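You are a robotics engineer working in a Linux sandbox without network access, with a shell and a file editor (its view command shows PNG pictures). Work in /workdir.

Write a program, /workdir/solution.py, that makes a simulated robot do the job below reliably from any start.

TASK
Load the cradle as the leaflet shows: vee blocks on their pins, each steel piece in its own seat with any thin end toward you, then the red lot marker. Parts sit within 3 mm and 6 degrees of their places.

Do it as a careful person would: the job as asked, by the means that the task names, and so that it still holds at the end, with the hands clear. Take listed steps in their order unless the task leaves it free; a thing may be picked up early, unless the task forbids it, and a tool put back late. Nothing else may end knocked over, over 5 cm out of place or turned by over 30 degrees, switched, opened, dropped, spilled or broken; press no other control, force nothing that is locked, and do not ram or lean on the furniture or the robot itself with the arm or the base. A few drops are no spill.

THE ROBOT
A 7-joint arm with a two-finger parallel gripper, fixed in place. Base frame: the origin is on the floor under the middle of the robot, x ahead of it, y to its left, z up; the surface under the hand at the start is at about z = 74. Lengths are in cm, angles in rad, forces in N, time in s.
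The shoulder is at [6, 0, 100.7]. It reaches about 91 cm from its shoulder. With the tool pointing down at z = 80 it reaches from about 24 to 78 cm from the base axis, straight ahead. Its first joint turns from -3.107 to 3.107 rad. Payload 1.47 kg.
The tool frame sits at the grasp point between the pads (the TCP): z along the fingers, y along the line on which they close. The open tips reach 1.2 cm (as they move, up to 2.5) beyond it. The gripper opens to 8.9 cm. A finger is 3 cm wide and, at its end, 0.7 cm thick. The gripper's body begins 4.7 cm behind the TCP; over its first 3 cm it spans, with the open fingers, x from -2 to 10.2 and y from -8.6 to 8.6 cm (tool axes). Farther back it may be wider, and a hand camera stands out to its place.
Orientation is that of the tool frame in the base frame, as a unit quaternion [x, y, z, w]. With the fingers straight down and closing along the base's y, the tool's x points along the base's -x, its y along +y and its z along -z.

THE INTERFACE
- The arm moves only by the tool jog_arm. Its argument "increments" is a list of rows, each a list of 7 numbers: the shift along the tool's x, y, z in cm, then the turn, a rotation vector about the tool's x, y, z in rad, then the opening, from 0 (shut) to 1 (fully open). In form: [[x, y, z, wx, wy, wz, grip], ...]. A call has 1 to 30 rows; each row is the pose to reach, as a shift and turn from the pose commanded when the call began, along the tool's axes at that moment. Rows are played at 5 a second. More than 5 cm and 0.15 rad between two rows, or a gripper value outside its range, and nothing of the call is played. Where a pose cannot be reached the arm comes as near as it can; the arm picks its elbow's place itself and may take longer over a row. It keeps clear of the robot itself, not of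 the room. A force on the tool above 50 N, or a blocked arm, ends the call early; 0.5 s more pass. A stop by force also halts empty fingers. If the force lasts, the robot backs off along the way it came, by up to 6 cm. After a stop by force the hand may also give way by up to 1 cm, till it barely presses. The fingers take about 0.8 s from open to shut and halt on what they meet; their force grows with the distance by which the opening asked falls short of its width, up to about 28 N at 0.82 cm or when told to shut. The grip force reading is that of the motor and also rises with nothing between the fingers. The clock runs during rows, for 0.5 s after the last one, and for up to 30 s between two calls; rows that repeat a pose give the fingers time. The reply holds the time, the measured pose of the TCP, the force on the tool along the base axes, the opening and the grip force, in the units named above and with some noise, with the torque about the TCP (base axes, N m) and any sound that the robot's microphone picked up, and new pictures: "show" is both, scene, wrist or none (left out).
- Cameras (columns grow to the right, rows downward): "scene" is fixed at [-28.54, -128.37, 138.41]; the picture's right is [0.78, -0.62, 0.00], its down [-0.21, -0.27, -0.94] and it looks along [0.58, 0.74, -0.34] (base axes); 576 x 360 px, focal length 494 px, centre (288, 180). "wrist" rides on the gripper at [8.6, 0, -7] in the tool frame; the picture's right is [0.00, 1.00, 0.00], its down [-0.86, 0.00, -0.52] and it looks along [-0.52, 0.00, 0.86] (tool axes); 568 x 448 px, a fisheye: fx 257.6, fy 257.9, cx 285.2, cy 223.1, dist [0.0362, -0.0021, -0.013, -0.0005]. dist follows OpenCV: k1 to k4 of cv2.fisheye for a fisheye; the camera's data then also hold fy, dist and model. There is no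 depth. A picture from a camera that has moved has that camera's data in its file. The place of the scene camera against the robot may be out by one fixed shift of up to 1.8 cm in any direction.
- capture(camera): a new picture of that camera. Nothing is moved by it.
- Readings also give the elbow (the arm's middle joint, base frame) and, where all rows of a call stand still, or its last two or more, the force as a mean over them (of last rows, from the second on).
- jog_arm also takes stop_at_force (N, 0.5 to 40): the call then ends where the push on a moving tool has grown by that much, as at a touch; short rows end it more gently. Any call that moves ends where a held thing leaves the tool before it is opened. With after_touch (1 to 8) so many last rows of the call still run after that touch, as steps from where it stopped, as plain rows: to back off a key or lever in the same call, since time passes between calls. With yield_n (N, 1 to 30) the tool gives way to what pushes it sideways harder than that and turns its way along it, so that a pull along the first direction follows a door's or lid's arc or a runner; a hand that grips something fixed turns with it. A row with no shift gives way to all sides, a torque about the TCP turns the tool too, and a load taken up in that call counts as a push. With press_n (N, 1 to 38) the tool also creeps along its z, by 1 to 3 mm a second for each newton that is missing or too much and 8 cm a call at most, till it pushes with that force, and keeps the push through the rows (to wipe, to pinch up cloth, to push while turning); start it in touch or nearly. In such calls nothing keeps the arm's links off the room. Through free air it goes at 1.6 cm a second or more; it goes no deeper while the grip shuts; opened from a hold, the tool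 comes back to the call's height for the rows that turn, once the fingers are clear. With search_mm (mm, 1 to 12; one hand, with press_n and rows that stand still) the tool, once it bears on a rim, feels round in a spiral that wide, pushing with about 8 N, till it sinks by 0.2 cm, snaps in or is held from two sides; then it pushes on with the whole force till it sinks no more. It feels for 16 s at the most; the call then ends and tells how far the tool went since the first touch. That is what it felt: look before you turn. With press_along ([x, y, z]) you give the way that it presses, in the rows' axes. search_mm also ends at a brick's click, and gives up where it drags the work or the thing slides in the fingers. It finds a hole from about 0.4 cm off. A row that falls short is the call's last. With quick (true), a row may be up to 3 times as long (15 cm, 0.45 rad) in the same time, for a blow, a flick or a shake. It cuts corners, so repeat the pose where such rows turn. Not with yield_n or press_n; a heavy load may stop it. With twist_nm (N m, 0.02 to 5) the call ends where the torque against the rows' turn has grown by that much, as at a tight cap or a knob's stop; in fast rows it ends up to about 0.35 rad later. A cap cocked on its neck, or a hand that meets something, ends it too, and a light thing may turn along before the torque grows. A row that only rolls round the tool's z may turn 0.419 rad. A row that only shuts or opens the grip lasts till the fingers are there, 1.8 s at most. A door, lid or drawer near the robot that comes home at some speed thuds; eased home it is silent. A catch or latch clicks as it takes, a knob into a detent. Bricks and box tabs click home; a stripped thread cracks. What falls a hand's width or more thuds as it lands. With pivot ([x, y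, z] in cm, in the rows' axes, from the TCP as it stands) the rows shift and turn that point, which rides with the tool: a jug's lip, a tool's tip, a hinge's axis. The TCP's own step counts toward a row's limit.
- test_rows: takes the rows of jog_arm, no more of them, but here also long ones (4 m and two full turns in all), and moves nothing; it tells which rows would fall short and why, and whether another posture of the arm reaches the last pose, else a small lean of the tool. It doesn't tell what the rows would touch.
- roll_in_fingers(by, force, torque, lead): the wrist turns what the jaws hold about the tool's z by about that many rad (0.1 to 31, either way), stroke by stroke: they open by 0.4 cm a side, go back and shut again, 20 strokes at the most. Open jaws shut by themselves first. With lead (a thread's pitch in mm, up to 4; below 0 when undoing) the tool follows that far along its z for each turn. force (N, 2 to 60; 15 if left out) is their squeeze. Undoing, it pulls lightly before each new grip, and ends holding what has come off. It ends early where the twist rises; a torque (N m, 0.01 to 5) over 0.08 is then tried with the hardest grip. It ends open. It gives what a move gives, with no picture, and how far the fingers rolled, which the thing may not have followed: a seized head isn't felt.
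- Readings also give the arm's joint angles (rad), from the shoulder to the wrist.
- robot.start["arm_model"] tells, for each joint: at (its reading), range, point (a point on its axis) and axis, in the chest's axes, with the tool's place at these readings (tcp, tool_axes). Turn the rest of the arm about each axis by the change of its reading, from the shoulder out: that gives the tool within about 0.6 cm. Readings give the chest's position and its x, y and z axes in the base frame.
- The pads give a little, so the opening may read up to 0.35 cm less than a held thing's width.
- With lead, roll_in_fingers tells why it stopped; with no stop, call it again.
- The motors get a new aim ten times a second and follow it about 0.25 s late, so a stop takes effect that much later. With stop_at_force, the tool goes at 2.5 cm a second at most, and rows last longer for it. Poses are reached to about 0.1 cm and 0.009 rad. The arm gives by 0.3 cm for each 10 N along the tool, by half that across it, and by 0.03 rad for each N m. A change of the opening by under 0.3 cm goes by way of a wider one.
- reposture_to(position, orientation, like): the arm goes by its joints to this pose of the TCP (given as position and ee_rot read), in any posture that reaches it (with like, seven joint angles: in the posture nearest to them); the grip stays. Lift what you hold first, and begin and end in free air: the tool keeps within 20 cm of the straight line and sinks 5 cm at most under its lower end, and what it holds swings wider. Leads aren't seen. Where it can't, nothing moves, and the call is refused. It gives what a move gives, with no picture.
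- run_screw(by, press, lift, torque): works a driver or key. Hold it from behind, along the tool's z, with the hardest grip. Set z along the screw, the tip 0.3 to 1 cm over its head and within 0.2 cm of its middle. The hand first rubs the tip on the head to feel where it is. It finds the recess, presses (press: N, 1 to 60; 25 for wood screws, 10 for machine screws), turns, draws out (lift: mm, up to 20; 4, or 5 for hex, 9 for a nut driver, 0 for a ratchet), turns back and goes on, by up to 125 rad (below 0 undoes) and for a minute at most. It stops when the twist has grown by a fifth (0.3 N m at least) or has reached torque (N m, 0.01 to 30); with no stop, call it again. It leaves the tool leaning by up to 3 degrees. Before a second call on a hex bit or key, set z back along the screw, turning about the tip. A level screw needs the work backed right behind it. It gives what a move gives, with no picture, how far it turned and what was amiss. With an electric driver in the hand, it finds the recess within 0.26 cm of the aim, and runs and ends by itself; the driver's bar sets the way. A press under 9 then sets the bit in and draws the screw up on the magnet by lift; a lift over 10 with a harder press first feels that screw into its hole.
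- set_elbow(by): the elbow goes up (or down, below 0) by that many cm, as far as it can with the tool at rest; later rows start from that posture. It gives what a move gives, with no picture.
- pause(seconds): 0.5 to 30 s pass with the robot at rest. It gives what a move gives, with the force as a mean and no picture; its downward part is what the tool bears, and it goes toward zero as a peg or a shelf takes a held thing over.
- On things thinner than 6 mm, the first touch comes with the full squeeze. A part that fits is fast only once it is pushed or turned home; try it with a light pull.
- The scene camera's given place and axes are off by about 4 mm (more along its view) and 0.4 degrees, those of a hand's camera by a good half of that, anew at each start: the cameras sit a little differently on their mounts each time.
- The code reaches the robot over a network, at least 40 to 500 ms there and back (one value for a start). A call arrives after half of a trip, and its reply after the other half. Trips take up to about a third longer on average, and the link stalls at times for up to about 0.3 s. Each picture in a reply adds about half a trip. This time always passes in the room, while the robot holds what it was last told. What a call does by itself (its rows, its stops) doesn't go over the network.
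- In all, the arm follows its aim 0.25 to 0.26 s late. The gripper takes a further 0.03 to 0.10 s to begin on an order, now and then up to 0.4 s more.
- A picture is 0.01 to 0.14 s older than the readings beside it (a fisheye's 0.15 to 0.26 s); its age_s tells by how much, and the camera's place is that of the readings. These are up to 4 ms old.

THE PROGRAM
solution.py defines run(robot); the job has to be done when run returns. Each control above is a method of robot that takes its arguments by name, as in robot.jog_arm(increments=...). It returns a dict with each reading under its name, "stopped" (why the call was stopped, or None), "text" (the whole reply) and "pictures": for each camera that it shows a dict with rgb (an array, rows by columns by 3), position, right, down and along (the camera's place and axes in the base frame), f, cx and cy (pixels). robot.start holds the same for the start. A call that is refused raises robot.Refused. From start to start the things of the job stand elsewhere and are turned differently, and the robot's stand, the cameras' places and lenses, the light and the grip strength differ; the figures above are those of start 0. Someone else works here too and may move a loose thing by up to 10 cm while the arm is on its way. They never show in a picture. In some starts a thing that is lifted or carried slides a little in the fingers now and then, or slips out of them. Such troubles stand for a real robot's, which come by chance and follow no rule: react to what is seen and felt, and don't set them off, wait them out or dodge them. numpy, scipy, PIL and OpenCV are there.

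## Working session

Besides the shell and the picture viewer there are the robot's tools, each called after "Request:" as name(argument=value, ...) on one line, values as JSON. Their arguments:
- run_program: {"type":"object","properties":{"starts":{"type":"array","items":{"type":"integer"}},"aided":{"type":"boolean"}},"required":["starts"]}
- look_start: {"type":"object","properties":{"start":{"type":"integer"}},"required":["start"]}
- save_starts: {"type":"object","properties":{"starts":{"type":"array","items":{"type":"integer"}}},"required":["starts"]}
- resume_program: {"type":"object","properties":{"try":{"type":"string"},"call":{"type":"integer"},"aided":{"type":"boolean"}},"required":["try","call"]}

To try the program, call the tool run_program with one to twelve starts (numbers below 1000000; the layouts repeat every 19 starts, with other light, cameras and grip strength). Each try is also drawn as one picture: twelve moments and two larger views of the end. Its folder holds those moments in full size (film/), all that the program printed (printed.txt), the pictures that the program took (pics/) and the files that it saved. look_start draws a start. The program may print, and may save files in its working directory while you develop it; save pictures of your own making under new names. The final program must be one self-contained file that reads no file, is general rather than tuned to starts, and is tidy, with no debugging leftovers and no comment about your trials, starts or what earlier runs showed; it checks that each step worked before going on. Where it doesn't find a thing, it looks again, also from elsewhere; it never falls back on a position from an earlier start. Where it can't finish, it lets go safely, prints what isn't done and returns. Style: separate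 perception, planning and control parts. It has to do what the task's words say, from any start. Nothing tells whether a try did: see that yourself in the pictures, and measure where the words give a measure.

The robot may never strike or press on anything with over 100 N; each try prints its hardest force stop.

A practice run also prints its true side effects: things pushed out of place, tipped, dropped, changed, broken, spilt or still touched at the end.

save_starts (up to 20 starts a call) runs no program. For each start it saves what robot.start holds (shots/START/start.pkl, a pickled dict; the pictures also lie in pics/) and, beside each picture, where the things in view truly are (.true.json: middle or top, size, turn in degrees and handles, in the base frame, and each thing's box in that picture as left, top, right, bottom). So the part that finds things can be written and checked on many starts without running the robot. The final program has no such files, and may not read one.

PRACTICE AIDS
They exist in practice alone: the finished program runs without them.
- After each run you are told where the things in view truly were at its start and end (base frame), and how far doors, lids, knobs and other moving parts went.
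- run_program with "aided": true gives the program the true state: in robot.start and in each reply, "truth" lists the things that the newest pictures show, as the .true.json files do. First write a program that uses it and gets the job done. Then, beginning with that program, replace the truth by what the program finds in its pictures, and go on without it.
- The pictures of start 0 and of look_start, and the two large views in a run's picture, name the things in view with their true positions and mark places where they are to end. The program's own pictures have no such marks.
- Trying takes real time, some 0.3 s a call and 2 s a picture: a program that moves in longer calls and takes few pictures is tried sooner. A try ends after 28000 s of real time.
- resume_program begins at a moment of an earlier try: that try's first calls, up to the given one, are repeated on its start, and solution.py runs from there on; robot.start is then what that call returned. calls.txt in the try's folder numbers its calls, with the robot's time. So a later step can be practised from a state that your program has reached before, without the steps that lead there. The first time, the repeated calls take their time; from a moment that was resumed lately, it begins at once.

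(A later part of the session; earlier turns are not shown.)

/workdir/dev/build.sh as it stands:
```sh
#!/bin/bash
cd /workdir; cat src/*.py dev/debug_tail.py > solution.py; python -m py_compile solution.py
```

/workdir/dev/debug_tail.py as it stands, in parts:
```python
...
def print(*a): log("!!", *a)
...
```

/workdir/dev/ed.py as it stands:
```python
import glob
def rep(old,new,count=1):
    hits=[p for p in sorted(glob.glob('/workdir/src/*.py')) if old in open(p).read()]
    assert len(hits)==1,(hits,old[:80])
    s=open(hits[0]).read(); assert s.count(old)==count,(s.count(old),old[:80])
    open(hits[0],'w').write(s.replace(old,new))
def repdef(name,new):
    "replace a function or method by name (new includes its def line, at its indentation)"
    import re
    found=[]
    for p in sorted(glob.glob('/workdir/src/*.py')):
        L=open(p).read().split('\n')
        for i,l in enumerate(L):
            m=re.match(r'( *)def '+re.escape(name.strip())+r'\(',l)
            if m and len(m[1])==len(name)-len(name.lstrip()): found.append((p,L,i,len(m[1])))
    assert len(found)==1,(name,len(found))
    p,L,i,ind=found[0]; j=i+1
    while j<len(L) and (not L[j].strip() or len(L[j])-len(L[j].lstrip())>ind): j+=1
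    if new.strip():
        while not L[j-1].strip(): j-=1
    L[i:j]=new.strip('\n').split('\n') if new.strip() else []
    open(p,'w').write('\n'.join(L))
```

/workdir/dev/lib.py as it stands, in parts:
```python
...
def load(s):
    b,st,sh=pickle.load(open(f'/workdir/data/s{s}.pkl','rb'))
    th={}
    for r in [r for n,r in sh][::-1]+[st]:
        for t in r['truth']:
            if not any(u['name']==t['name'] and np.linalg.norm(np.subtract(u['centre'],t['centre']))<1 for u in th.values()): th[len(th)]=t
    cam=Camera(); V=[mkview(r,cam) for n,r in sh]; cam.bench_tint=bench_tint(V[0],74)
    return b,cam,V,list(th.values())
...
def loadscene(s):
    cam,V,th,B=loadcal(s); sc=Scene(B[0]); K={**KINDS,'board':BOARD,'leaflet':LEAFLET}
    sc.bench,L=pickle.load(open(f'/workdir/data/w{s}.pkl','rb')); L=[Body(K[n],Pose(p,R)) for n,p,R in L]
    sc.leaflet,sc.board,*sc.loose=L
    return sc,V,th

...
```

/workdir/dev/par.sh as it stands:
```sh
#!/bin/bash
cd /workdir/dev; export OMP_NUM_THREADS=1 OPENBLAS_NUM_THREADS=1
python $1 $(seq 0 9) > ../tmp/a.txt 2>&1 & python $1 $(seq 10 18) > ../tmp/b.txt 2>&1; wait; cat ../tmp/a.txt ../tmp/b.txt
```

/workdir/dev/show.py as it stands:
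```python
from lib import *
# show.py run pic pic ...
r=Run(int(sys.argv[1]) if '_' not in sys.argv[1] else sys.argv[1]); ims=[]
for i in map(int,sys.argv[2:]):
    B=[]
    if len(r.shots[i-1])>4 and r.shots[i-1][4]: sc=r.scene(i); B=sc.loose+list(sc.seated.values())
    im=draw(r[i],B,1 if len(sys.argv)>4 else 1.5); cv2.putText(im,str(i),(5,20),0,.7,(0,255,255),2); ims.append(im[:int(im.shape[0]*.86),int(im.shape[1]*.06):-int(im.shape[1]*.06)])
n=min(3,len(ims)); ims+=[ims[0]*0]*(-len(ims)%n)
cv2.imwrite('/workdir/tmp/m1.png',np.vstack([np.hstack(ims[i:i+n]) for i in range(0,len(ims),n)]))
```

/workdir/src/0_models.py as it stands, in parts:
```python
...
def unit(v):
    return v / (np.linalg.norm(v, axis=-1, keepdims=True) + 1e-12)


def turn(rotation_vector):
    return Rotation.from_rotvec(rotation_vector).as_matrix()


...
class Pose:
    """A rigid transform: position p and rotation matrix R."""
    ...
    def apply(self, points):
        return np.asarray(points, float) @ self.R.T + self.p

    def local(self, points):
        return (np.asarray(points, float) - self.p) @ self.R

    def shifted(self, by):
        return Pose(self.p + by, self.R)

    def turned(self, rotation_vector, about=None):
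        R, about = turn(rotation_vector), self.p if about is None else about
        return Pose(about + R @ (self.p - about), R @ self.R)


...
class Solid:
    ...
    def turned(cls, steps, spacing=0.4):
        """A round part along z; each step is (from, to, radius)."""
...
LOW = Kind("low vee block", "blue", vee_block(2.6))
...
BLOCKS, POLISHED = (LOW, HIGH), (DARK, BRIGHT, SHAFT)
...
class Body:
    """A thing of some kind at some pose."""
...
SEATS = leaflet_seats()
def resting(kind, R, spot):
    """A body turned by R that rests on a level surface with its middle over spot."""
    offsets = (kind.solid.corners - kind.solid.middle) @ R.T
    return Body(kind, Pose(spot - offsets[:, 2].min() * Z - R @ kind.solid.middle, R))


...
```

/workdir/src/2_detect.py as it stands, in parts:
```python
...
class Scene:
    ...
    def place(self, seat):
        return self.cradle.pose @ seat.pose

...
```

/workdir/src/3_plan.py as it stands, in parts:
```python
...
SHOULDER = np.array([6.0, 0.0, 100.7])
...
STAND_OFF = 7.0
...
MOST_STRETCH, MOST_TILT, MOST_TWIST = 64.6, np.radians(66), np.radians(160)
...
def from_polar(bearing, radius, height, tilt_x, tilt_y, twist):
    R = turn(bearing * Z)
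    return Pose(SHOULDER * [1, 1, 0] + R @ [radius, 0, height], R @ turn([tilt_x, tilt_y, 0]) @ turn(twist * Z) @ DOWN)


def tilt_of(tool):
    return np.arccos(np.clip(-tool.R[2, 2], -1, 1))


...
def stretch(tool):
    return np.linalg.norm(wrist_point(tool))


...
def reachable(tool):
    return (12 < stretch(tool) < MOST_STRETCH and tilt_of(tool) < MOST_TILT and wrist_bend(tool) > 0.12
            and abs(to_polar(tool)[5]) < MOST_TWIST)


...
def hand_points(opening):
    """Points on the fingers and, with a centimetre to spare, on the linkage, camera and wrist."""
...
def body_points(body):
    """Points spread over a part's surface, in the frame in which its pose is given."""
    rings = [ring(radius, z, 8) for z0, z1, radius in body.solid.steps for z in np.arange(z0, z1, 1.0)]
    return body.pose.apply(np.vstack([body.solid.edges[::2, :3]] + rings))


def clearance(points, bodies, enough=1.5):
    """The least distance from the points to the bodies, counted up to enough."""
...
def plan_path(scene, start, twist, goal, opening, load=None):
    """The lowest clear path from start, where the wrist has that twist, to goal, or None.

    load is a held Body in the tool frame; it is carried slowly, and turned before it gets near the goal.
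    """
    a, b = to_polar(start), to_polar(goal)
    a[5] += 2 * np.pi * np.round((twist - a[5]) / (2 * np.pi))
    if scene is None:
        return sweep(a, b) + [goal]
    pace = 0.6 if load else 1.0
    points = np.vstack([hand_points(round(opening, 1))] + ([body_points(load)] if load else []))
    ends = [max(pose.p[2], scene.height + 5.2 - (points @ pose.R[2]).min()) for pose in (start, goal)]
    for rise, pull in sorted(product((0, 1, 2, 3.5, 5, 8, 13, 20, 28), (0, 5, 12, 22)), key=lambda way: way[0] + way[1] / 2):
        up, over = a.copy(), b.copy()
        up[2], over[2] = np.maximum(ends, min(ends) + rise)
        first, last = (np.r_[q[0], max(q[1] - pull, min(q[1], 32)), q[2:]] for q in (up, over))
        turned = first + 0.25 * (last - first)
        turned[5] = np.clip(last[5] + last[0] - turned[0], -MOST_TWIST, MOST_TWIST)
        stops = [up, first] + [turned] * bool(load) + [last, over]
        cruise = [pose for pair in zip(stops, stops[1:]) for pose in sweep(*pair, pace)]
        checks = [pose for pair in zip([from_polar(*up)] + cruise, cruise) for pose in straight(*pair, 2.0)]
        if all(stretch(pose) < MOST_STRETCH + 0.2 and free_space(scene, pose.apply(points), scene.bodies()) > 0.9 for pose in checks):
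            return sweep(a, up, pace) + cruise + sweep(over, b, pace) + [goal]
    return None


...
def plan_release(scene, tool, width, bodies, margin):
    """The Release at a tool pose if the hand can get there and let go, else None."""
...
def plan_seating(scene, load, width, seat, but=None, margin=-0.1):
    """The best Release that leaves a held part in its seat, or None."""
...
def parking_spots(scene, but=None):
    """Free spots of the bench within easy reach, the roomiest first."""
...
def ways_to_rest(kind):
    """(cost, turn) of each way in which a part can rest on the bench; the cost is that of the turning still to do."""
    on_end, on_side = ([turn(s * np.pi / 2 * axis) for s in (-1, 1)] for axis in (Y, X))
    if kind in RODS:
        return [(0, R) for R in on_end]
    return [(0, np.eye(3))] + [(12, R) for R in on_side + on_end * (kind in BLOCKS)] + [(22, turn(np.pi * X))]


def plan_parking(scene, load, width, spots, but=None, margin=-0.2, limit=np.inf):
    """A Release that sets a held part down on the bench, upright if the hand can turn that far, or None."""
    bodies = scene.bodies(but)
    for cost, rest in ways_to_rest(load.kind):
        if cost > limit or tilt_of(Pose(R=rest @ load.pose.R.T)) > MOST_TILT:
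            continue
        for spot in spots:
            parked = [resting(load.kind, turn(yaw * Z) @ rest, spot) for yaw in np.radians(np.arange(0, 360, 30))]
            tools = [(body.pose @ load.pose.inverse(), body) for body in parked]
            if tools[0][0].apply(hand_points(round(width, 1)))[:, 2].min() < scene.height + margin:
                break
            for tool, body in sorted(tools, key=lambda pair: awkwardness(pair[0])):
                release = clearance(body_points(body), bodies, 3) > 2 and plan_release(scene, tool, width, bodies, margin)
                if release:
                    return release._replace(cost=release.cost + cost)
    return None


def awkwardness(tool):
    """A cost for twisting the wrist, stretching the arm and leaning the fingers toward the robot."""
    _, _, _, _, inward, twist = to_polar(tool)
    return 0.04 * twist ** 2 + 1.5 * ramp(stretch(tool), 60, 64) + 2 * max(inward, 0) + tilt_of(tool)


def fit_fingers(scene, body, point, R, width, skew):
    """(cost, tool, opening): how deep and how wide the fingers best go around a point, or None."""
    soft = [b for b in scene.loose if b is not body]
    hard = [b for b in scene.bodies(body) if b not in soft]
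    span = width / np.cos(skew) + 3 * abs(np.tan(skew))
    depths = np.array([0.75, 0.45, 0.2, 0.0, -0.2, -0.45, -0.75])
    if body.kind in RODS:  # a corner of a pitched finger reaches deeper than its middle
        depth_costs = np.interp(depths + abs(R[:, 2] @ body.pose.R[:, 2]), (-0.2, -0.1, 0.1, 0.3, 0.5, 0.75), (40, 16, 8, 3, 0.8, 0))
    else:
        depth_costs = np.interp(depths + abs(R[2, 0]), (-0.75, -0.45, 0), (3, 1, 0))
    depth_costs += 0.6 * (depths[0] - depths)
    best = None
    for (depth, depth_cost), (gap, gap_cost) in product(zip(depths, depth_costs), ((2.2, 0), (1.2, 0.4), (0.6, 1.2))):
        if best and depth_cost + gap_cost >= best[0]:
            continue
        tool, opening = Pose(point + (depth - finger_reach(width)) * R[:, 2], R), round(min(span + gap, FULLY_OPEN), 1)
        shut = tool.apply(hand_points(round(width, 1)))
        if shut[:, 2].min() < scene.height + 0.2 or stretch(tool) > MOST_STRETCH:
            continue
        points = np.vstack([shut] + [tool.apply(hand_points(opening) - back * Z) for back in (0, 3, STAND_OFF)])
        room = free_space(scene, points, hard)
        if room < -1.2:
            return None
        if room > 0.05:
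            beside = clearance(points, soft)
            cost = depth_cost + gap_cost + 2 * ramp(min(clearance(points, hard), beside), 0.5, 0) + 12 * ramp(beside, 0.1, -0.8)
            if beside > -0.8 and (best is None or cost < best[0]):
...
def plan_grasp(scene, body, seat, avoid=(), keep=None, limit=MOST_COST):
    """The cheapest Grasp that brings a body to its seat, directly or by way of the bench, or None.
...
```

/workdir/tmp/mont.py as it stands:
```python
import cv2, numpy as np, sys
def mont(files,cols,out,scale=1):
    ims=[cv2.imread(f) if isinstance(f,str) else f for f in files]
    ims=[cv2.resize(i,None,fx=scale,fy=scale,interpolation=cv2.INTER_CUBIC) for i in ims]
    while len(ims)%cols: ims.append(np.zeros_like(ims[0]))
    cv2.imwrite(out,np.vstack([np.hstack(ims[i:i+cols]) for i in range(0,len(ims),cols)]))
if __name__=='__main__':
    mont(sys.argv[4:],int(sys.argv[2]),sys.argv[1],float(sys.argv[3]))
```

```bash
cd /workdir/dev && python - <<'E'
from ed import *
rep('''        depth_costs = np.interp(depths + abs(R[2, 0]), (-0.75, -0.45, 0), (3, 1, 0))''',
'''        across, _, along = Pose(point, R).local(body_points(body)).T
        depth_costs = np.interp(depths - along[np.abs(across) < 1.5].min(), (0.3, 0.45, 0.7, 1.15), (40, 5, 1.5, 0))''')
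rep("or stretch(tool) > MOST_STRETCH:\n            continue","or max(stretch(tool), stretch(tool @ Pose(-STAND_OFF * Z))) > MOST_STRETCH:\n            continue")
rep('''        first, last = (np.r_''','''        for q in (up, over):
            q[1] -= max(stretch(from_polar(*q)) - MOST_STRETCH, 0)
        first, last = (np.r_''')
E
./build.sh
cat > t24.py <<'E'
from lib import *
# fallen blocks / marker: can the planner right them?
rng=np.random.default_rng(0)
for s in map(int,sys.argv[1:]):
    if s%3: continue
    sc,V,th=loadscene(s)
    for seat in SEATS[:6]:
        sc.loose.remove(min((b for b in sc.loose if b.kind is LOW),key=lambda b:np.linalg.norm(b.middle-sc.cradle.pose.p))); sc.seated[seat]=Body(LOW,sc.place(seat))
    spot=parking_spots(sc)[0]; ring_=sc.cradle.pose.apply([0.2,0,0])
    for name,seat,R,p in [('side',SEATS[6],turn(np.pi/2*X),spot),('upside',SEATS[6],turn(np.pi*X),spot),('end',SEATS[6],turn(np.pi/2*Y),spot),('hside',SEATS[8],turn(np.pi/2*X),spot),('marker',SEATS[15],turn(np.pi/2*X),spot),('ring',SEATS[6],turn(np.pi/2*X),ring_),('ringup',SEATS[8],turn(np.pi*X),ring_)]:
        b=resting(seat.kind,turn(rng.uniform(0,6.3)*Z)@R,p); out=f'{s} {name} {sc.cradle.pose.R[:,0]@b.pose.R[:,0]:.1f}:'
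        for k in range(5):
            sc.loose.append(b); t0=time.time(); g=plan_grasp(sc,b,seat); sc.loose.remove(b)
            if not g: out+=f' NONE {time.time()-t0:.0f}s'; break
            out+=f' [c{g.cost:.1f} w{g.width:.1f} t{np.degrees(tilt_of(g.tool)):.0f} {time.time()-t0:.0f}s]'
            if plan_seating(sc,g.load,g.width,seat): out+=' seated'; break
            r=plan_parking(sc,g.load,g.width,parking_spots(sc)); b=Body(b.kind,r.tool@g.load.pose)
        print(out)
E
./par.sh t24.py
```

```text
0 side -0.6: [c10.4 w4.4 t62 2s] seated
0 upside -0.1: [c22.1 w2.0 t56 5s] [c4.3 w2.0 t56 3s] seated
0 end 0.0: [c9.0 w2.0 t30 4s] seated
0 hside 1.0: [c14.2 w4.4 t30 1s] [c0.0 w2.0 t0 0s] seated
0 marker 0.4: [c34.8 w2.6 t30 0s] [c28.0 w2.6 t0 2s] [c28.0 w2.6 t0 2s] [c28.0 w2.6 t0 2s] [c28.0 w2.6 t0 2s]
0 ring 0.9: [c24.0 w2.5 t0 4s] [c9.2 w4.4 t62 2s] seated
0 ringup -0.8: [c29.0 w2.0 t30 19s] [c6.1 w2.0 t62 5s] seated
3 side -0.1: [c20.0 w4.4 t0 1s] [c20.0 w4.4 t0 1s] [c20.0 w4.4 t0 1s] [c20.0 w4.4 t0 1s] [c20.0 w4.4 t0 1s]
3 upside -1.0: [c25.5 w4.4 t56 3s] [c13.8 w4.4 t62 2s] seated
3 end 0.0: [c18.0 w2.0 t0 3s] [c18.0 w2.0 t0 3s] [c18.0 w2.0 t0 2s] [c18.0 w2.0 t0 2s] [c18.0 w2.0 t0 3s]
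3 hside 0.4: [c20.0 w4.4 t0 1s] [c20.0 w4.4 t0 1s] [c20.0 w4.4 t0 1s] [c20.0 w4.4 t0 1s] [c20.0 w4.4 t0 1s]
3 marker 1.0: [c33.9 w2.6 t31 0s] [c28.0 w2.6 t0 2s] [c28.0 w2.6 t0 2s] [c28.0 w2.6 t0 2s] [c28.0 w2.6 t0 2s]
3 ring 0.6: [c27.9 w2.5 t12 5s] [c20.1 w4.4 t0 2s] [c20.0 w4.4 t0 1s] [c20.0 w4.4 t0 1s] [c20.0 w4.4 t0 1s]
3 ringup 1.0: [c28.0 w2.0 t0 15s] [c25.9 w4.4 t56 4s] [c9.5 w4.4 t62 2s] seated
6 side -0.1: [c20.0 w4.4 t0 1s] [c20.0 w4.4 t0 1s] [c20.0 w4.4 t0 1s] [c20.0 w4.4 t0 1s] [c20.0 w4.4 t0 1s]
6 upside 0.4: [c23.2 w2.0 t56 3s] [c6.1 w2.0 t56 4s] seated
6 end 0.0: [c6.5 w2.0 t56 4s] seated
6 hside -1.0: [c20.1 w4.4 t0 1s] [c20.0 w4.4 t0 1s] [c20.0 w4.4 t0 1s] [c20.0 w4.4 t0 1s] [c20.0 w4.4 t0 1s]
6 marker -0.3: [c6.2 w2.6 t30 0s] seated
6 ring -0.9: [c23.8 w2.5 t0 5s] [c20.1 w4.4 t0 1s] [c20.0 w4.4 t0 1s] [c20.0 w4.4 t0 1s] [c20.0 w4.4 t0 1s]
6 ringup 1.0: [c25.8 w2.0 t30 14s] [c5.9 w2.0 t56 4s] seated
9 side 0.7: [c15.6 w4.4 t30 1s] [c0.0 w2.0 t0 0s] seated
9 upside -0.5: [c23.0 w2.0 t30 3s] [c6.1 w2.0 t56 4s] seated
9 end -0.0: [c6.9 w2.0 t56 3s] seated
9 hside -0.7: [c6.9 w4.4 t56 1s] seated
9 marker -0.7: [c6.9 w2.6 t31 1s] seated
9 ring 1.0: [c22.0 w2.5 t0 5s] [c20.1 w4.4 t0 1s] [c20.0 w4.4 t0 1s] [c20.0 w4.4 t0 1s] [c20.0 w4.4 t0 1s]
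9 ringup 1.0: [c28.0 w2.0 t0 13s] [c24.4 w4.4 t62 2s] [c20.1 w4.4 t0 1s] [c20.0 w4.4 t0 1s] [c20.0 w4.4 t0 1s]
12 side -0.6: [c15.2 w4.4 t30 1s] [c0.0 w2.0 t0 0s] seated
12 upside -0.1: [c23.3 w2.0 t56 5s] [c6.4 w2.0 t62 4s] seated
12 end 0.0: [c18.0 w2.0 t0 2s] [c18.0 w2.0 t0 2s] [c18.0 w2.0 t0 2s] [c18.0 w2.0 t0 2s] [c18.0 w2.0 t0 2s]
12 hside 1.0: [c9.8 w4.4 t62 1s] seated
12 marker 0.4: NONE 0s
12 ring 0.9: [c24.0 w2.5 t0 4s] [c12.1 w4.4 t62 1s] seated
12 ringup -0.8: [c25.6 w2.0 t30 17s] [c6.6 w2.0 t62 4s] seated
15 side -0.1: [c20.0 w4.4 t0 1s] [c20.0 w4.4 t0 1s] [c20.0 w4.4 t0 1s] [c20.0 w4.4 t0 1s] [c20.0 w4.4 t0 1s]
15 upside -1.0: [c25.4 w4.4 t62 2s] [c20.1 w4.4 t0 1s] [c20.0 w4.4 t0 1s] [c20.0 w4.4 t0 1s] [c20.0 w4.4 t0 1s]
15 end 0.0: [c8.3 w2.0 t36 3s] seated
15 hside 0.4: [c20.0 w4.4 t0 0s] [c20.0 w4.4 t0 1s] [c20.0 w4.4 t0 0s] [c20.0 w4.4 t0 1s] [c20.0 w4.4 t0 1s]
15 marker 1.0: [c4.3 w2.6 t56 1s] seated
15 ring 0.6: [c27.9 w2.5 t12 5s] [c20.1 w4.4 t0 1s] [c20.0 w4.4 t0 1s] [c20.0 w4.4 t0 1s] [c20.0 w4.4 t0 1s]
15 ringup 1.0: [c28.0 w2.0 t0 14s] [c24.5 w4.4 t62 2s] [c20.1 w4.4 t0 1s] [c20.0 w4.4 t0 1s] [c20.0 w4.4 t0 1s]
18 side -0.1: [c20.0 w4.4 t0 1s] [c20.0 w4.4 t0 1s] [c20.0 w4.4 t0 1s] [c20.0 w4.4 t0 1s] [c20.0 w4.4 t0 1s]
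18 upside 0.4: [c23.6 w2.0 t30 4s] [c5.3 w2.0 t62 5s] seated
18 end 0.0: [c6.2 w2.0 t56 5s] seated
18 hside -1.0: [c9.1 w4.4 t56 2s] seated
18 marker -0.3: [c6.2 w2.6 t30 0s] seated
18 ring -0.9: [c23.8 w2.5 t0 5s] [c20.1 w4.4 t0 2s] [c20.0 w4.4 t0 1s] [c20.0 w4.4 t0 1s] [c20.0 w4.4 t0 1s]
18 ringup 1.0: [c26.7 w2.0 t30 15s] [c5.7 w2.0 t62 5s] seated
```

```bash
cd /workdir/dev && python - <<'E'
from ed import *
rep("on_side + on_end * (kind in BLOCKS)]","on_end + on_side * (kind in BLOCKS)]")
E
cat > t25.py <<'E'
from lib import *
for tilt,sg in ((30,1),(60,-1)):
  print('tilt',tilt,'camera','down' if sg>0 else 'up','; columns: direction of hand lean (0=outward from robot) 0..180 by 15')
  for r in range(25,81,5):
    row=''
    for a in np.radians(np.arange(0,181,15)):
        d=np.array([np.cos(a),np.sin(a),0]); t=np.radians(tilt); z=-d*np.sin(t)-Z*np.cos(t); x=sg*(d*np.cos(t)-Z*np.sin(t))
        T=Pose([6+r,0,76],np.c_[x,np.cross(z,x),z])@Pose(-2.5*Z)
        row+='#' if all(reachable(q) for q in (T,T@Pose(-7*Z),T.shifted(6*Z))) else '.'
    print(r,row)
E
python t25.py
```

```text
tilt 30 camera down ; columns: direction of hand lean (0=outward from robot) 0..180 by 15
25 #########....
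30 #########....
35 #########....
40 #########....
45 #########....
50 #########....
55 ..########...
60 ....######...
65 .....######..
70 .......####..
75 ........###..
80 .........##..
tilt 60 camera up ; columns: direction of hand lean (0=outward from robot) 0..180 by 15
25 ..#######....
30 ..#######....
35 ..#######....
40 ..######.....
45 ...#####.....
50 ....####.....
55 .....###.....
60 ......##.....
65 .......#.....
70 .......##....
75 ........#....
80 .............
```

```bash
cd /workdir/dev && python - <<'E'
from ed import *
rep('''            for tool, body in sorted(tools, key=lambda pair: awkwardness(pair[0])):''',
'''            outward = unit((spot - SHOULDER) * [1, 1, 0]) * (cost > 0)  # a lying part is best righted across the arm
            for tool, body in sorted(tools, key=lambda pair: awkwardness(pair[0]) + 5 * abs(pair[1].pose.R[:, 2] @ outward)):''')
E
./build.sh; ./par.sh t24.py | grep -E 'marker|NONE|\]$'
```

```text
0 marker 0.4: [c18.0 w2.6 t0 0s] [c4.3 w2.6 t56 1s] seated
3 side -0.1: [c20.0 w4.4 t0 1s] [c20.1 w4.4 t0 1s] [c20.1 w4.4 t0 1s] [c20.1 w4.4 t0 1s] [c20.1 w4.4 t0 1s]
3 hside 0.4: [c20.0 w4.4 t0 1s] [c20.1 w4.4 t0 1s] [c20.1 w4.4 t0 1s] [c20.1 w4.4 t0 1s] [c20.1 w4.4 t0 1s]
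3 marker 1.0: [c18.1 w2.6 t0 0s] [c18.1 w2.6 t0 1s] [c18.1 w2.6 t0 1s] [c18.1 w2.6 t0 1s] [c18.1 w2.6 t0 1s]
3 ring 0.6: [c27.9 w2.5 t12 4s] [c20.1 w4.4 t0 1s] [c20.1 w4.4 t0 1s] [c20.1 w4.4 t0 1s] [c20.1 w4.4 t0 1s]
6 side -0.1: [c20.0 w4.4 t0 1s] [c20.1 w4.4 t0 1s] [c20.1 w4.4 t0 1s] [c20.1 w4.4 t0 1s] [c20.1 w4.4 t0 1s]
6 hside -1.0: [c20.1 w4.4 t0 1s] [c20.1 w4.4 t0 1s] [c20.1 w4.4 t0 1s] [c20.1 w4.4 t0 1s] [c20.1 w4.4 t0 1s]
6 marker -0.3: [c6.2 w2.6 t30 0s] seated
6 ring -0.9: [c23.8 w2.5 t0 5s] [c20.1 w4.4 t0 1s] [c20.1 w4.4 t0 1s] [c20.1 w4.4 t0 1s] [c20.1 w4.4 t0 1s]
9 marker -0.7: [c6.9 w2.6 t31 1s] seated
9 ring 1.0: [c22.0 w2.5 t0 5s] [c20.1 w4.4 t0 1s] [c20.1 w4.4 t0 1s] [c20.1 w4.4 t0 1s] [c20.1 w4.4 t0 1s]
9 ringup 1.0: [c28.0 w2.0 t0 13s] [c24.4 w4.4 t62 2s] [c20.1 w4.4 t0 1s] [c20.1 w4.4 t0 1s] [c20.1 w4.4 t0 1s]
12 marker 0.4: [c18.0 w2.6 t0 0s] [c4.4 w2.6 t45 1s] seated
15 side -0.1: [c20.0 w4.4 t0 1s] [c20.1 w4.4 t0 1s] [c20.1 w4.4 t0 1s] [c20.1 w4.4 t0 1s] [c20.1 w4.4 t0 1s]
15 upside -1.0: [c25.4 w4.4 t62 2s] [c20.1 w4.4 t0 1s] [c20.1 w4.4 t0 1s] [c20.1 w4.4 t0 1s] [c20.1 w4.4 t0 1s]
15 hside 0.4: [c20.0 w4.4 t0 0s] [c20.1 w4.4 t0 1s] [c20.1 w4.4 t0 1s] [c20.1 w4.4 t0 1s] [c20.1 w4.4 t0 1s]
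15 marker 1.0: [c4.3 w2.6 t56 1s] seated
15 ring 0.6: [c27.9 w2.5 t12 4s] [c20.1 w4.4 t0 1s] [c20.1 w4.4 t0 1s] [c20.1 w4.4 t0 1s] [c20.1 w4.4 t0 1s]
15 ringup 1.0: [c28.0 w2.0 t0 14s] [c24.5 w4.4 t62 2s] [c20.1 w4.4 t0 1s] [c20.1 w4.4 t0 1s] [c20.1 w4.4 t0 1s]
18 side -0.1: [c20.0 w4.4 t0 1s] [c20.1 w4.4 t0 2s] [c20.1 w4.4 t0 2s] [c20.1 w4.4 t0 2s] [c20.1 w4.4 t0 2s]
18 marker -0.3: [c6.2 w2.6 t30 0s] seated
18 ring -0.9: [c23.8 w2.5 t0 5s] [c20.1 w4.4 t0 2s] [c20.1 w4.4 t0 2s] [c20.1 w4.4 t0 2s] [c20.1 w4.4 t0 2s]
```

```bash
cd /workdir/dev && python - <<'E'
from ed import *
rep('''            outward = unit((spot - SHOULDER) * [1, 1, 0]) * (cost > 0)  # a lying part is best righted across the arm
            for tool, body in sorted(tools, key=lambda pair: awkwardness(pair[0]) + 5 * abs(pair[1].pose.R[:, 2] @ outward)):
                release = clearance(body_points(body), bodies, 3) > 2 and plan_release(scene, tool, width, bodies, margin)
                if release:
                    return release._replace(cost=release.cost + cost)
''','''            for tool, body in sorted(tools, key=lambda pair: awkwardness(pair[0])):
                if clearance(body_points(body), bodies, 3) > 2 and (cost == 0 or can_be_righted(body, bodies)):
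                    release = plan_release(scene, tool, width, bodies, margin)
                    if release:
                        return release._replace(cost=release.cost + cost)
''')
rep('''def plan_parking(''','''def can_be_righted(body, bodies):
    """Whether the hand has room to lean far over toward the top of a lying part."""
    top = body.pose.R[:, 2] if abs(body.pose.R[2, 2]) < 0.5 else body.pose.R[:, 0]
    side = np.cross(top, Z)
    tools = [Pose(body.middle, np.c_[top, side, -Z]).turned(-lean * side) @ Pose(-back * Z, turn(twist * Z))
             for (lean, twist), back in product(((np.pi / 6, 0), (np.pi / 3, np.pi)), (2.5, 2.5 + STAND_OFF))]
    return all(map(reachable, tools)) and all(clearance(tool.apply(hand_points(6.6)), bodies) > 1 for tool in tools)


def plan_parking(''')
E
./build.sh; ./par.sh t24.py | grep -E 'NONE|\]$'
```

```text
3 side -0.1: [c20.0 w4.4 t0 1s] [c20.0 w4.4 t0 1s] [c20.0 w4.4 t0 1s] [c20.0 w4.4 t0 1s] [c20.0 w4.4 t0 1s]
3 upside -1.0: [c25.5 w4.4 t56 4s] [c20.1 w4.4 t0 1s] [c20.1 w4.4 t0 1s] [c20.1 w4.4 t0 1s] [c20.1 w4.4 t0 1s]
3 hside 0.4: [c20.0 w4.4 t0 1s] [c20.0 w4.4 t0 1s] [c20.0 w4.4 t0 1s] [c20.0 w4.4 t0 1s] [c20.0 w4.4 t0 1s]
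3 ring 0.6: [c27.9 w2.5 t12 5s] [c20.0 w4.4 t0 1s] [c20.0 w4.4 t0 1s] [c20.0 w4.4 t0 1s] [c20.0 w4.4 t0 1s]
6 side -0.1: [c20.0 w4.4 t0 1s] [c20.1 w4.4 t0 1s] [c20.1 w4.4 t0 1s] [c20.1 w4.4 t0 1s] [c20.1 w4.4 t0 1s]
6 hside -1.0: [c20.1 w4.4 t0 1s] [c20.1 w4.4 t0 1s] [c20.1 w4.4 t0 1s] [c20.1 w4.4 t0 1s] [c20.1 w4.4 t0 1s]
6 ring -0.9: [c23.8 w2.5 t0 6s] [c20.1 w4.4 t0 1s] [c20.1 w4.4 t0 1s] [c20.1 w4.4 t0 1s] [c20.1 w4.4 t0 2s]
9 ring 1.0: [c22.0 w2.5 t0 5s] [c20.1 w4.4 t0 1s] [c20.1 w4.4 t0 1s] [c20.1 w4.4 t0 1s] [c20.1 w4.4 t0 1s]
12 ring 0.9: [c24.0 w2.5 t0 5s] [c20.2 w4.4 t0 1s] [c20.1 w4.4 t0 2s] [c20.1 w4.4 t0 2s] [c20.1 w4.4 t0 2s]
15 side -0.1: [c20.0 w4.4 t0 1s] [c20.1 w4.4 t0 1s] [c20.1 w4.4 t0 1s] [c20.1 w4.4 t0 1s] [c20.1 w4.4 t0 1s]
15 upside -1.0: [c25.4 w4.4 t62 4s] [c20.0 w4.4 t0 2s] [c20.1 w4.4 t0 1s] [c20.1 w4.4 t0 1s] [c20.1 w4.4 t0 1s]
15 hside 0.4: [c20.0 w4.4 t0 0s] [c20.1 w4.4 t0 1s] [c20.1 w4.4 t0 1s] [c20.1 w4.4 t0 1s] [c20.1 w4.4 t0 1s]
15 ring 0.6: [c27.9 w2.5 t12 5s] [c20.1 w4.4 t0 2s] [c20.1 w4.4 t0 1s] [c20.1 w4.4 t0 1s] [c20.1 w4.4 t0 1s]
18 side -0.1: [c20.0 w4.4 t0 1s] [c20.1 w4.4 t0 1s] [c20.1 w4.4 t0 1s] [c20.1 w4.4 t0 1s] [c20.1 w4.4 t0 1s]
18 ring -0.9: [c23.8 w2.5 t0 5s] [c20.1 w4.4 t0 1s] [c20.0 w4.4 t0 1s] [c20.0 w4.4 t0 1s] [c20.0 w4.4 t0 1s]
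```

Request:
run_program(starts=[9,12,14,16,5,7], aided=true)

```text
start 9: the program ran to its end; ended at 718 s after 296 calls; force stops 0; side effects: none; picture: runs/015_start9/film.png
truly, at the start (base frame, cm): low vee block middle [67.9, -8.2, 75.3], turned -130.0 degrees; low vee block middle [42.1, 14.5, 75.3], turned -93.0 degrees; low vee block middle [40.0, -18.1, 75.3], turned 64.0 degrees; low vee block middle [59.1, 4.3, 75.3], turned 157.0 degrees; low vee block middle [34.0, 11.7, 75.3], turned 41.0 degrees; low vee block middle [60.7, -13.3, 75.3], turned 88.0 degrees; low vee block middle [49.4, 20.7, 75.3], turned 100.0 degrees; high vee block middle [33.1, -10.7, 75.6], turned -123.0 degrees; high vee block middle [38.3, 1.9, 75.6], turned 166.0 degrees; low vee block middle [79.8, 11.6, 75.3], turned -118.0 degrees; lot marker middle [50.5, 7.7, 76.2], turned 111.0 degrees; dark round blank middle [55.3, -58.5, 76.6], turned 10.0 degrees; bright round blank middle [40.5, -30.1, 75.3], turned -40.0 degrees; rusty stepped blank middle [60.9, -54.1, 76.9], turned 8.0 degrees; rusty stepped blank middle [68.5, -56.4, 75.5], turned -4.0 degrees; flanged shaft middle [41.7, -45.8, 75.8], turned 66.0 degrees
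truly, at the end (base frame, cm): low vee block middle [64.0, 15.0, 75.3], turned -90.0 degrees; low vee block middle [42.1, 14.5, 75.3], turned -93.0 degrees; low vee block middle [40.0, -18.1, 75.3], turned 64.0 degrees; low vee block middle [59.1, 4.3, 75.3], turned 157.0 degrees; low vee block middle [34.0, 11.7, 75.3], turned 41.0 degrees; low vee block middle [60.7, -13.3, 75.3], turned 88.0 degrees; low vee block middle [49.4, 20.7, 75.3], turned 100.0 degrees; high vee block middle [33.1, -10.7, 75.6], turned -123.0 degrees; high vee block middle [38.3, 1.9, 75.6], turned 166.0 degrees; low vee block middle [79.8, 11.6, 75.3], turned -118.0 degrees; lot marker middle [50.5, 7.7, 76.2], turned 111.0 degrees; dark round blank middle [55.3, -58.5, 76.6], turned 10.0 degrees; bright round blank middle [40.5, -30.1, 75.3], turned -40.0 degrees; rusty stepped blank middle [60.9, -54.1, 76.9], turned 8.0 degrees; rusty stepped blank middle [68.5, -56.4, 75.5], turned -4.0 degrees; flanged shaft middle [41.7, -45.8, 75.8], turned 66.0 degrees
0 mishaps; [119] !! Not done: low vee block for far pins 1, low vee block for far

start 12: the program ran to its end; ended at 670 s after 297 calls; force stops 0; side effects: none; picture: runs/015_start12/film.png
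truly, at the start (base frame, cm): low vee block middle [64.4, 18.5, 75.3], turned -56.0 degrees; low vee block middle [43.9, -0.8, 75.3], turned 45.0 degrees; low vee block middle [51.0, 12.2, 75.3], turned 39.0 degrees; low vee block middle [69.8, 7.1, 75.3], turned -78.0 degrees; low vee block middle [71.8, 27.1, 75.3], turned 78.0 degrees; low vee block middle [63.5, 11.1, 75.3], turned 62.0 degrees; low vee block middle [47.6, -23.7, 75.3], turned -143.0 degrees; high vee block middle [80.2, 10.3, 75.6], turned -34.0 degrees; high vee block middle [40.5, 13.0, 75.6], turned 52.0 degrees; low vee block middle [57.2, 19.1, 75.3], turned 56.0 degrees; lot marker middle [54.3, 25.9, 76.2], turned 152.0 degrees; dark round blank middle [75.8, -47.5, 75.4], turned 11.0 degrees; bright round blank middle [39.0, -19.2, 75.3], turned -170.0 degrees; rusty stepped blank middle [70.4, -42.5, 75.5], turned -151.0 degrees; rusty stepped blank middle [43.9, -59.7, 76.3], turned -161.0 degrees; flanged shaft middle [44.0, -37.6, 75.4], turned -108.0 degrees
truly, at the end (base frame, cm): low vee block middle [64.4, 18.5, 75.3], turned -56.0 degrees; low vee block middle [43.9, -0.8, 75.3], turned 45.0 degrees; low vee block middle [51.0, 12.2, 75.3], turned 39.0 degrees; low vee block middle [44.7, 22.0, 75.3], turned 30.0 degrees; low vee block middle [71.8, 27.1, 75.3], turned 78.0 degrees; low vee block middle [63.5, 11.1, 75.3], turned 62.0 degrees; low vee block middle [47.6, -23.7, 75.3], turned -143.0 degrees; high vee block middle [80.2, 10.3, 75.6], turned -34.0 degrees; high vee block middle [40.5, 13.0, 75.6], turned 52.0 degrees; low vee block middle [57.2, 19.1, 75.3], turned 56.0 degrees; lot marker middle [54.3, 25.9, 76.2], turned 152.0 degrees; dark round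 blank middle [75.8, -47.5, 75.4], turned 11.0 degrees; bright round blank middle [39.0, -19.2, 75.3], turned -170.0 degrees; rusty stepped blank middle [70.4, -42.5, 75.5], turned -151.0 degrees; rusty stepped blank middle [43.9, -59.7, 76.3], turned -161.0 degrees; flanged shaft middle [44.0, -37.6, 75.4], turned -108.0 degrees
0 mishaps; [119] !! Not done: low vee block for far pins 1, low vee block for far

start 14: the program ran to its end; ended at 679 s after 293 calls; force stops 0; side effects: none; picture: runs/015_start14/film.png
truly, at the start (base frame, cm): low vee block middle [45.9, 15.8, 75.3], turned 5.0 degrees; low vee block middle [69.0, 21.3, 75.3], turned -29.0 degrees; low vee block middle [82.6, 17.3, 75.3], turned 53.0 degrees; low vee block middle [44.8, 37.1, 75.3], turned 116.0 degrees; low vee block middle [58.3, 39.3, 75.3], turned 117.0 degrees; low vee block middle [54.5, 6.7, 75.3], turned 117.0 degrees; low vee block middle [76.2, 29.7, 75.3], turned -166.0 degrees; high vee block middle [53.7, 25.7, 75.6], turned 16.0 degrees; high vee block middle [75.6, 14.4, 75.6], turned 164.0 degrees; low vee block middle [65.2, 29.2, 75.3], turned 89.0 degrees; lot marker middle [47.6, -3.5, 76.2], turned -71.0 degrees; dark round blank middle [70.4, -28.2, 75.4], turned -94.0 degrees; bright round blank middle [51.0, -24.6, 75.3], turned 49.0 degrees; rusty stepped blank middle [80.8, -43.7, 75.5], turned 118.0 degrees; rusty stepped blank middle [50.1, -51.7, 75.7], turned -17.0 degrees; flanged shaft middle [58.6, -40.8, 76.6], turned 0.0 degrees
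truly, at the end (base frame, cm): low vee block middle [45.9, 15.8, 75.3], turned 5.0 degrees; low vee block middle [69.0, 21.3, 75.3], turned -29.0 degrees; low vee block middle [82.6, 17.3, 75.3], turned 53.0 degrees; low vee block middle [44.8, 37.1, 75.3], turned 116.0 degrees; low vee block middle [58.3, 39.3, 75.3], turned 117.0 degrees; low vee block middle [50.1, 6.0, 75.3], turned -180.0 degrees; low vee block middle [76.2, 29.7, 75.3], turned -166.0 degrees; high vee block middle [53.7, 25.7, 75.6], turned 16.0 degrees; high vee block middle [75.6, 14.4, 75.6], turned 164.0 degrees; low vee block middle [65.2, 29.2, 75.3], turned 89.0 degrees; lot marker middle [47.6, -3.5, 76.2], turned -71.0 degrees; dark round blank middle [70.4, -28.2, 75.4], turned -94.0 degrees; bright round blank middle [51.0, -24.6, 75.3], turned 49.0 degrees; rusty stepped blank middle [80.8, -43.7, 75.5], turned 118.0 degrees; rusty stepped blank middle [50.1, -51.7, 75.7], turned -17.0 degrees; flanged shaft middle [58.6, -40.8, 76.6], turned 0.0 degrees
0 mishaps; [119] !! Not done: low vee block for far pins 1, low vee block for far

start 16: the program ran to its end; ended at 791 s after 328 calls; force stops 0; side effects: none; picture: runs/015_start16/film.png
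truly, at the start (base frame, cm): low vee block middle [39.1, 9.6, 75.3], turned 110.0 degrees; low vee block middle [42.6, 23.7, 75.3], turned -179.0 degrees; low vee block middle [31.9, 13.4, 75.3], turned 51.0 degrees; low vee block middle [50.8, 7.9, 75.3], turned 50.0 degrees; low vee block middle [28.3, -2.2, 75.3], turned -123.0 degrees; low vee block middle [49.0, 14.4, 75.3], turned 89.0 degrees; low vee block middle [35.2, -26.2, 75.3], turned 71.0 degrees; high vee block middle [73.3, 8.3, 75.6], turned -7.0 degrees; high vee block middle [68.2, 20.9, 75.6], turned -63.0 degrees; low vee block middle [57.8, -11.4, 75.3], turned 143.0 degrees; lot marker middle [43.8, 15.4, 76.2], turned -103.0 degrees; dark round blank middle [58.1, -35.8, 75.4], turned -10.0 degrees; bright round blank middle [28.8, -33.4, 75.3], turned -174.0 degrees; rusty stepped blank middle [61.6, -65.4, 75.5], turned 104.0 degrees; rusty stepped blank middle [71.4, -47.8, 75.5], turned -95.0 degrees; flanged shaft middle [36.8, -37.6, 75.4], turned 161.0 degrees
truly, at the end (base frame, cm): low vee block middle [39.1, 9.6, 75.3], turned 110.0 degrees; low vee block middle [42.6, 23.7, 75.3], turned -179.0 degrees; low vee block middle [31.9, 13.4, 75.3], turned 51.0 degrees; low vee block middle [50.8, 7.9, 75.3], turned 50.0 degrees; low vee block middle [28.3, -2.2, 75.3], turned -123.0 degrees; low vee block middle [49.0, 14.4, 75.3], turned 89.0 degrees; low vee block middle [59.1, 15.2, 75.3], turned -150.0 degrees; high vee block middle [73.3, 8.3, 75.6], turned -7.0 degrees; high vee block middle [68.2, 20.9, 75.6], turned -63.0 degrees; low vee block middle [53.3, -8.6, 77.7], turned 90.0 degrees; lot marker middle [43.8, 15.4, 76.2], turned -103.0 degrees; dark round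 blank middle [58.1, -35.8, 75.4], turned -10.0 degrees; bright round blank middle [28.8, -33.4, 75.3], turned -174.0 degrees; rusty stepped blank middle [61.6, -65.4, 75.5], turned 104.0 degrees; rusty stepped blank middle [71.4, -47.8, 75.5], turned -95.0 degrees; flanged shaft middle [36.8, -37.6, 75.4], turned 161.0 degrees
0 mishaps; [136] !! Not done: low vee block for far pins 2, low vee block for far

start 5: the program ran to its end; ended at 840 s after 328 calls; force stops 0; side effects: none; picture: runs/015_start5/film.png
truly, at the start (base frame, cm): low vee block middle [37.3, 60.8, 75.3], turned -119.0 degrees; low vee block middle [54.8, 25.1, 75.3], turned 59.0 degrees; low vee block middle [46.8, 56.2, 75.3], turned 121.0 degrees; low vee block middle [32.4, 60.1, 75.3], turned 85.0 degrees; low vee block middle [44.8, 49.2, 75.3], turned -107.0 degrees; low vee block middle [32.7, 30.9, 75.3], turned -18.0 degrees; low vee block middle [54.1, 32.3, 75.3], turned 130.0 degrees; high vee block middle [30.1, 49.9, 75.6], turned 93.0 degrees; high vee block middle [28.3, 22.9, 75.6], turned -170.0 degrees; low vee block middle [53.7, 43.9, 75.3], turned 149.0 degrees; lot marker middle [53.2, 66.3, 76.2], turned -67.0 degrees; dark round blank middle [33.3, 1.6, 75.4], turned -11.0 degrees; bright round blank middle [30.8, 14.9, 75.3], turned -97.0 degrees; rusty stepped blank middle [41.7, -15.1, 76.1], turned -91.0 degrees; rusty stepped blank middle [31.8, -22.7, 76.0], turned -166.0 degrees; flanged shaft middle [63.6, -11.1, 75.4], turned -134.0 degrees
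truly, at the end (base frame, cm): low vee block middle [37.3, 60.8, 75.3], turned -119.0 degrees; low vee block middle [54.8, 25.1, 75.3], turned 59.0 degrees; low vee block middle [46.8, 56.2, 75.3], turned 121.0 degrees; low vee block middle [32.4, 60.1, 75.3], turned 85.0 degrees; low vee block middle [44.8, 49.2, 75.3], turned -107.0 degrees; low vee block middle [32.7, 30.9, 75.3], turned -18.0 degrees; low vee block middle [62.3, -25.0, 75.3], turned 60.0 degrees; high vee block middle [30.1, 49.9, 75.6], turned 93.0 degrees; high vee block middle [28.3, 22.9, 75.6], turned -170.0 degrees; low vee block middle [53.7, 43.9, 75.3], turned 149.0 degrees; lot marker middle [53.2, 66.3, 76.2], turned -67.0 degrees; dark round blank middle [33.3, 1.6, 75.4], turned -11.0 degrees; bright round blank middle [30.8, 14.9, 75.3], turned -97.0 degrees; rusty stepped blank middle [41.7, -15.1, 76.1], turned -91.0 degrees; rusty stepped blank middle [31.8, -22.7, 76.0], turned -166.0 degrees; flanged shaft middle [63.6, -11.1, 75.4], turned -134.0 degrees
0 mishaps; [119] !! Not done: low vee block for far pins 1, low vee block for far

start 7: the program ran to its end; ended at 684 s after 297 calls; force stops 0; side effects: none; picture: runs/015_start7/film.png
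truly, at the start (base frame, cm): low vee block middle [38.7, 11.7, 75.3], turned -81.0 degrees; low vee block middle [46.6, 32.9, 75.3], turned -112.0 degrees; low vee block middle [62.8, 2.5, 75.3], turned 74.0 degrees; low vee block middle [78.6, 17.8, 75.3], turned -136.0 degrees; low vee block middle [35.5, 22.8, 75.3], turned 110.0 degrees; low vee block middle [40.3, 25.5, 75.3], turned 92.0 degrees; low vee block middle [42.7, 6.2, 75.3], turned 160.0 degrees; high vee block middle [65.8, 22.7, 75.6], turned 130.0 degrees; high vee block middle [52.1, 19.3, 75.6], turned 48.0 degrees; low vee block middle [68.4, 15.4, 75.3], turned 136.0 degrees; lot marker middle [41.9, -2.9, 76.2], turned 162.0 degrees; dark round blank middle [37.8, -24.1, 75.4], turned -112.0 degrees; bright round blank middle [36.4, -37.2, 75.9], turned 97.0 degrees; rusty stepped blank middle [68.2, -50.3, 75.5], turned 166.0 degrees; rusty stepped blank middle [42.8, -31.5, 75.5], turned 90.0 degrees; flanged shaft middle [38.4, -52.0, 75.8], turned 105.0 degrees
truly, at the end (base frame, cm): low vee block middle [38.7, 11.7, 75.3], turned -81.0 degrees; low vee block middle [46.6, 32.9, 75.3], turned -112.0 degrees; low vee block middle [40.1, -12.9, 75.3], turned -30.0 degrees; low vee block middle [35.5, 22.8, 75.3], turned 110.0 degrees; low vee block middle [40.3, 25.5, 75.3], turned 92.0 degrees; low vee block middle [42.7, 6.2, 75.3], turned 160.0 degrees; high vee block middle [52.1, 19.3, 75.6], turned 48.0 degrees; low vee block middle [68.4, 15.4, 75.3], turned 136.0 degrees; lot marker middle [41.9, -2.9, 76.2], turned 162.0 degrees; dark round blank middle [37.8, -24.1, 75.4], turned -112.0 degrees; bright round blank middle [36.4, -37.2, 75.9], turned 97.0 degrees;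 rusty stepped blank middle [68.2, -50.3, 75.5], turned 166.0 degrees; rusty stepped blank middle [42.8, -31.5, 75.5], turned 90.0 degrees; flanged shaft middle [38.4, -52.0, 75.8], turned 105.0 degrees; notched board middle [49.1, -43.5, 74.9], turned 0.0 degrees; leaflet middle [78.2, -9.7, 87.3], turned -91.0 degrees
0 mishaps; [119] !! Not done: low vee block for far pins 1, low vee block for far
```

```bash
cd /workdir/dev; grep -h -E 'touch|survey' ../runs/015*/log.txt; sed -n 5,16p ../runs/015_start9/log.txt | cut -c1-140;  grep -h -m1 text ../runs/015*/log.txt | head -2; for s in 9 12 14 16 5 7; do python show.py $s 15; mv ../tmp/m1.png ../tmp/x$s.png; done; python ../tmp/mont.py ../tmp/m1.png 3 0.6 ../tmp/x{9,12,14,16,5,7}.png
```

```text
[11] touch [-0.05 -0.   -0.03] 0.009
[11] survey [ 59.07 -15.99  73.97] [ 0.14 -0.17 -0.16  0.    0.   -0.    0.   -0.5  -0.11 -0.2 ] []
[11] touch [-0.    0.02 -0.03] 0.033
[11] survey [64.08 -5.97 73.97] [-0.09  0.07  0.   -0.   -0.   -0.    0.   -0.62 -0.18 -0.18] []
[11] touch [ 0.   -0.04 -0.04] 0.027
[11] survey [ 49.13 -20.82  73.96] [-0.03  0.3  -0.42 -0.    0.    0.    0.   -0.41 -0.16 -0.21] []
[11] touch [ 0.03 -0.07 -0.01] -0.020999999999999998
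[11] survey [44.14 19.11 73.99] [ 0.07  0.14  0.02 -0.    0.    0.    0.   -0.05  0.01 -0.15] []
[11] touch [ 0.04 -0.02 -0.01] 0.045
[11] survey [ 53.97 -10.95  73.99] [ 0.03  0.06 -0.22 -0.    0.   -0.    0.   -0.75  0.05 -0.28] []
[11] touch [ 0.03 -0.04 -0.02] 0.009
[11] survey [ 54.03 -21.07  73.98] [ 0.16  0.11  0.16 -0.    0.    0.   -0.   -0.31  0.1  -0.28] []
[12] measure low vee block 0.87 [ 0.01  0.06 -0.  ]
[12] grasp low vee block 0.8 [-0.14 62.19 76.94  0.18 -0.11 -2.13] 4.2 2.0 at [13.8 12.8  1.3] up [ 0. -0.  1.] in [-0.01  0.    1.7 ]
[13] measure low vee block 0.86 [0.04 0.05 0.  ]
[13] shut 2.0 [-0.2, 0.0, -0.2] [-0.04 -0.02 -0.05] [0.298, 0.806, -0.604, 1.632, 0.834, 0.864, 1.56]
[14] held [0.48 0.75 0.74 0.75] [ 0.    0.01 -0.15] [-0.    0.05  0.  ]
[14] down [ 0.02 -0.08  1.23] [0.166, 0.424, -0.26, 2.019, -0.236, 0.703, -1.464]
[14]   off [ 0.05  0.15 -1.09] [ 0.04 -0.01  0.01] 2.0 [0.119, 0.438, -0.22, 2.028, -0.213, 0.668, -1.492]
[14]   text time: 119.4 position: [58.3, -8.16, 79.37] ee_rot: [0.699, 0.706, -0.076, 0.082] contact_force: [-3.3, 0.0, 9.1] mean force: [0.
[14] felt [0.05 0.04 0.14]
[15] home 0.0 [-0.03 -0.03  0.  ]
[16] held [0.74 0.73 0.73 0.73] [-0.02 -0.   -0.  ] [ 0.  0. -0.]
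[16] down [0.04 0.1  0.2 ] [0.133, 0.44, -0.225, 2.025, -0.251, 0.679, -1.442]
[56]   text time: 312.7 position: [63.3, -3.65, 79.55] ee_rot: [0.706, 0.708, 0.001, 0.001] contact_force: [-0.3, -1.2, -0.2] mean force: [-3.34, -1.51, 5.25] wrist_torque: [-0.01, 0.03, 0.0] opening: 2.01 grip_force: 28.0 joint angles: [-0.024, 0.559, -0.045, 1.791, 0.035, 0.792, -1.66] elbow: [25.94, -0.74, 1
[28]   text time: 168.0 position: [68.26, 6.27, 79.41] ee_rot: [0.708, 0.706, 0.001, 0.005] contact_force: [0.4, 0.1, 0.0] mean force: [-1.87, 0.07, 5.36] wrist_torque: [0.02, 0.02, -0.01] opening: 2.0 grip_force: 27.7 joint angles: [0.096, 0.716, 0.007, 1.531, -0.014, 0.888, -1.457] elbow: [28.99, 2.34, 119.44
```

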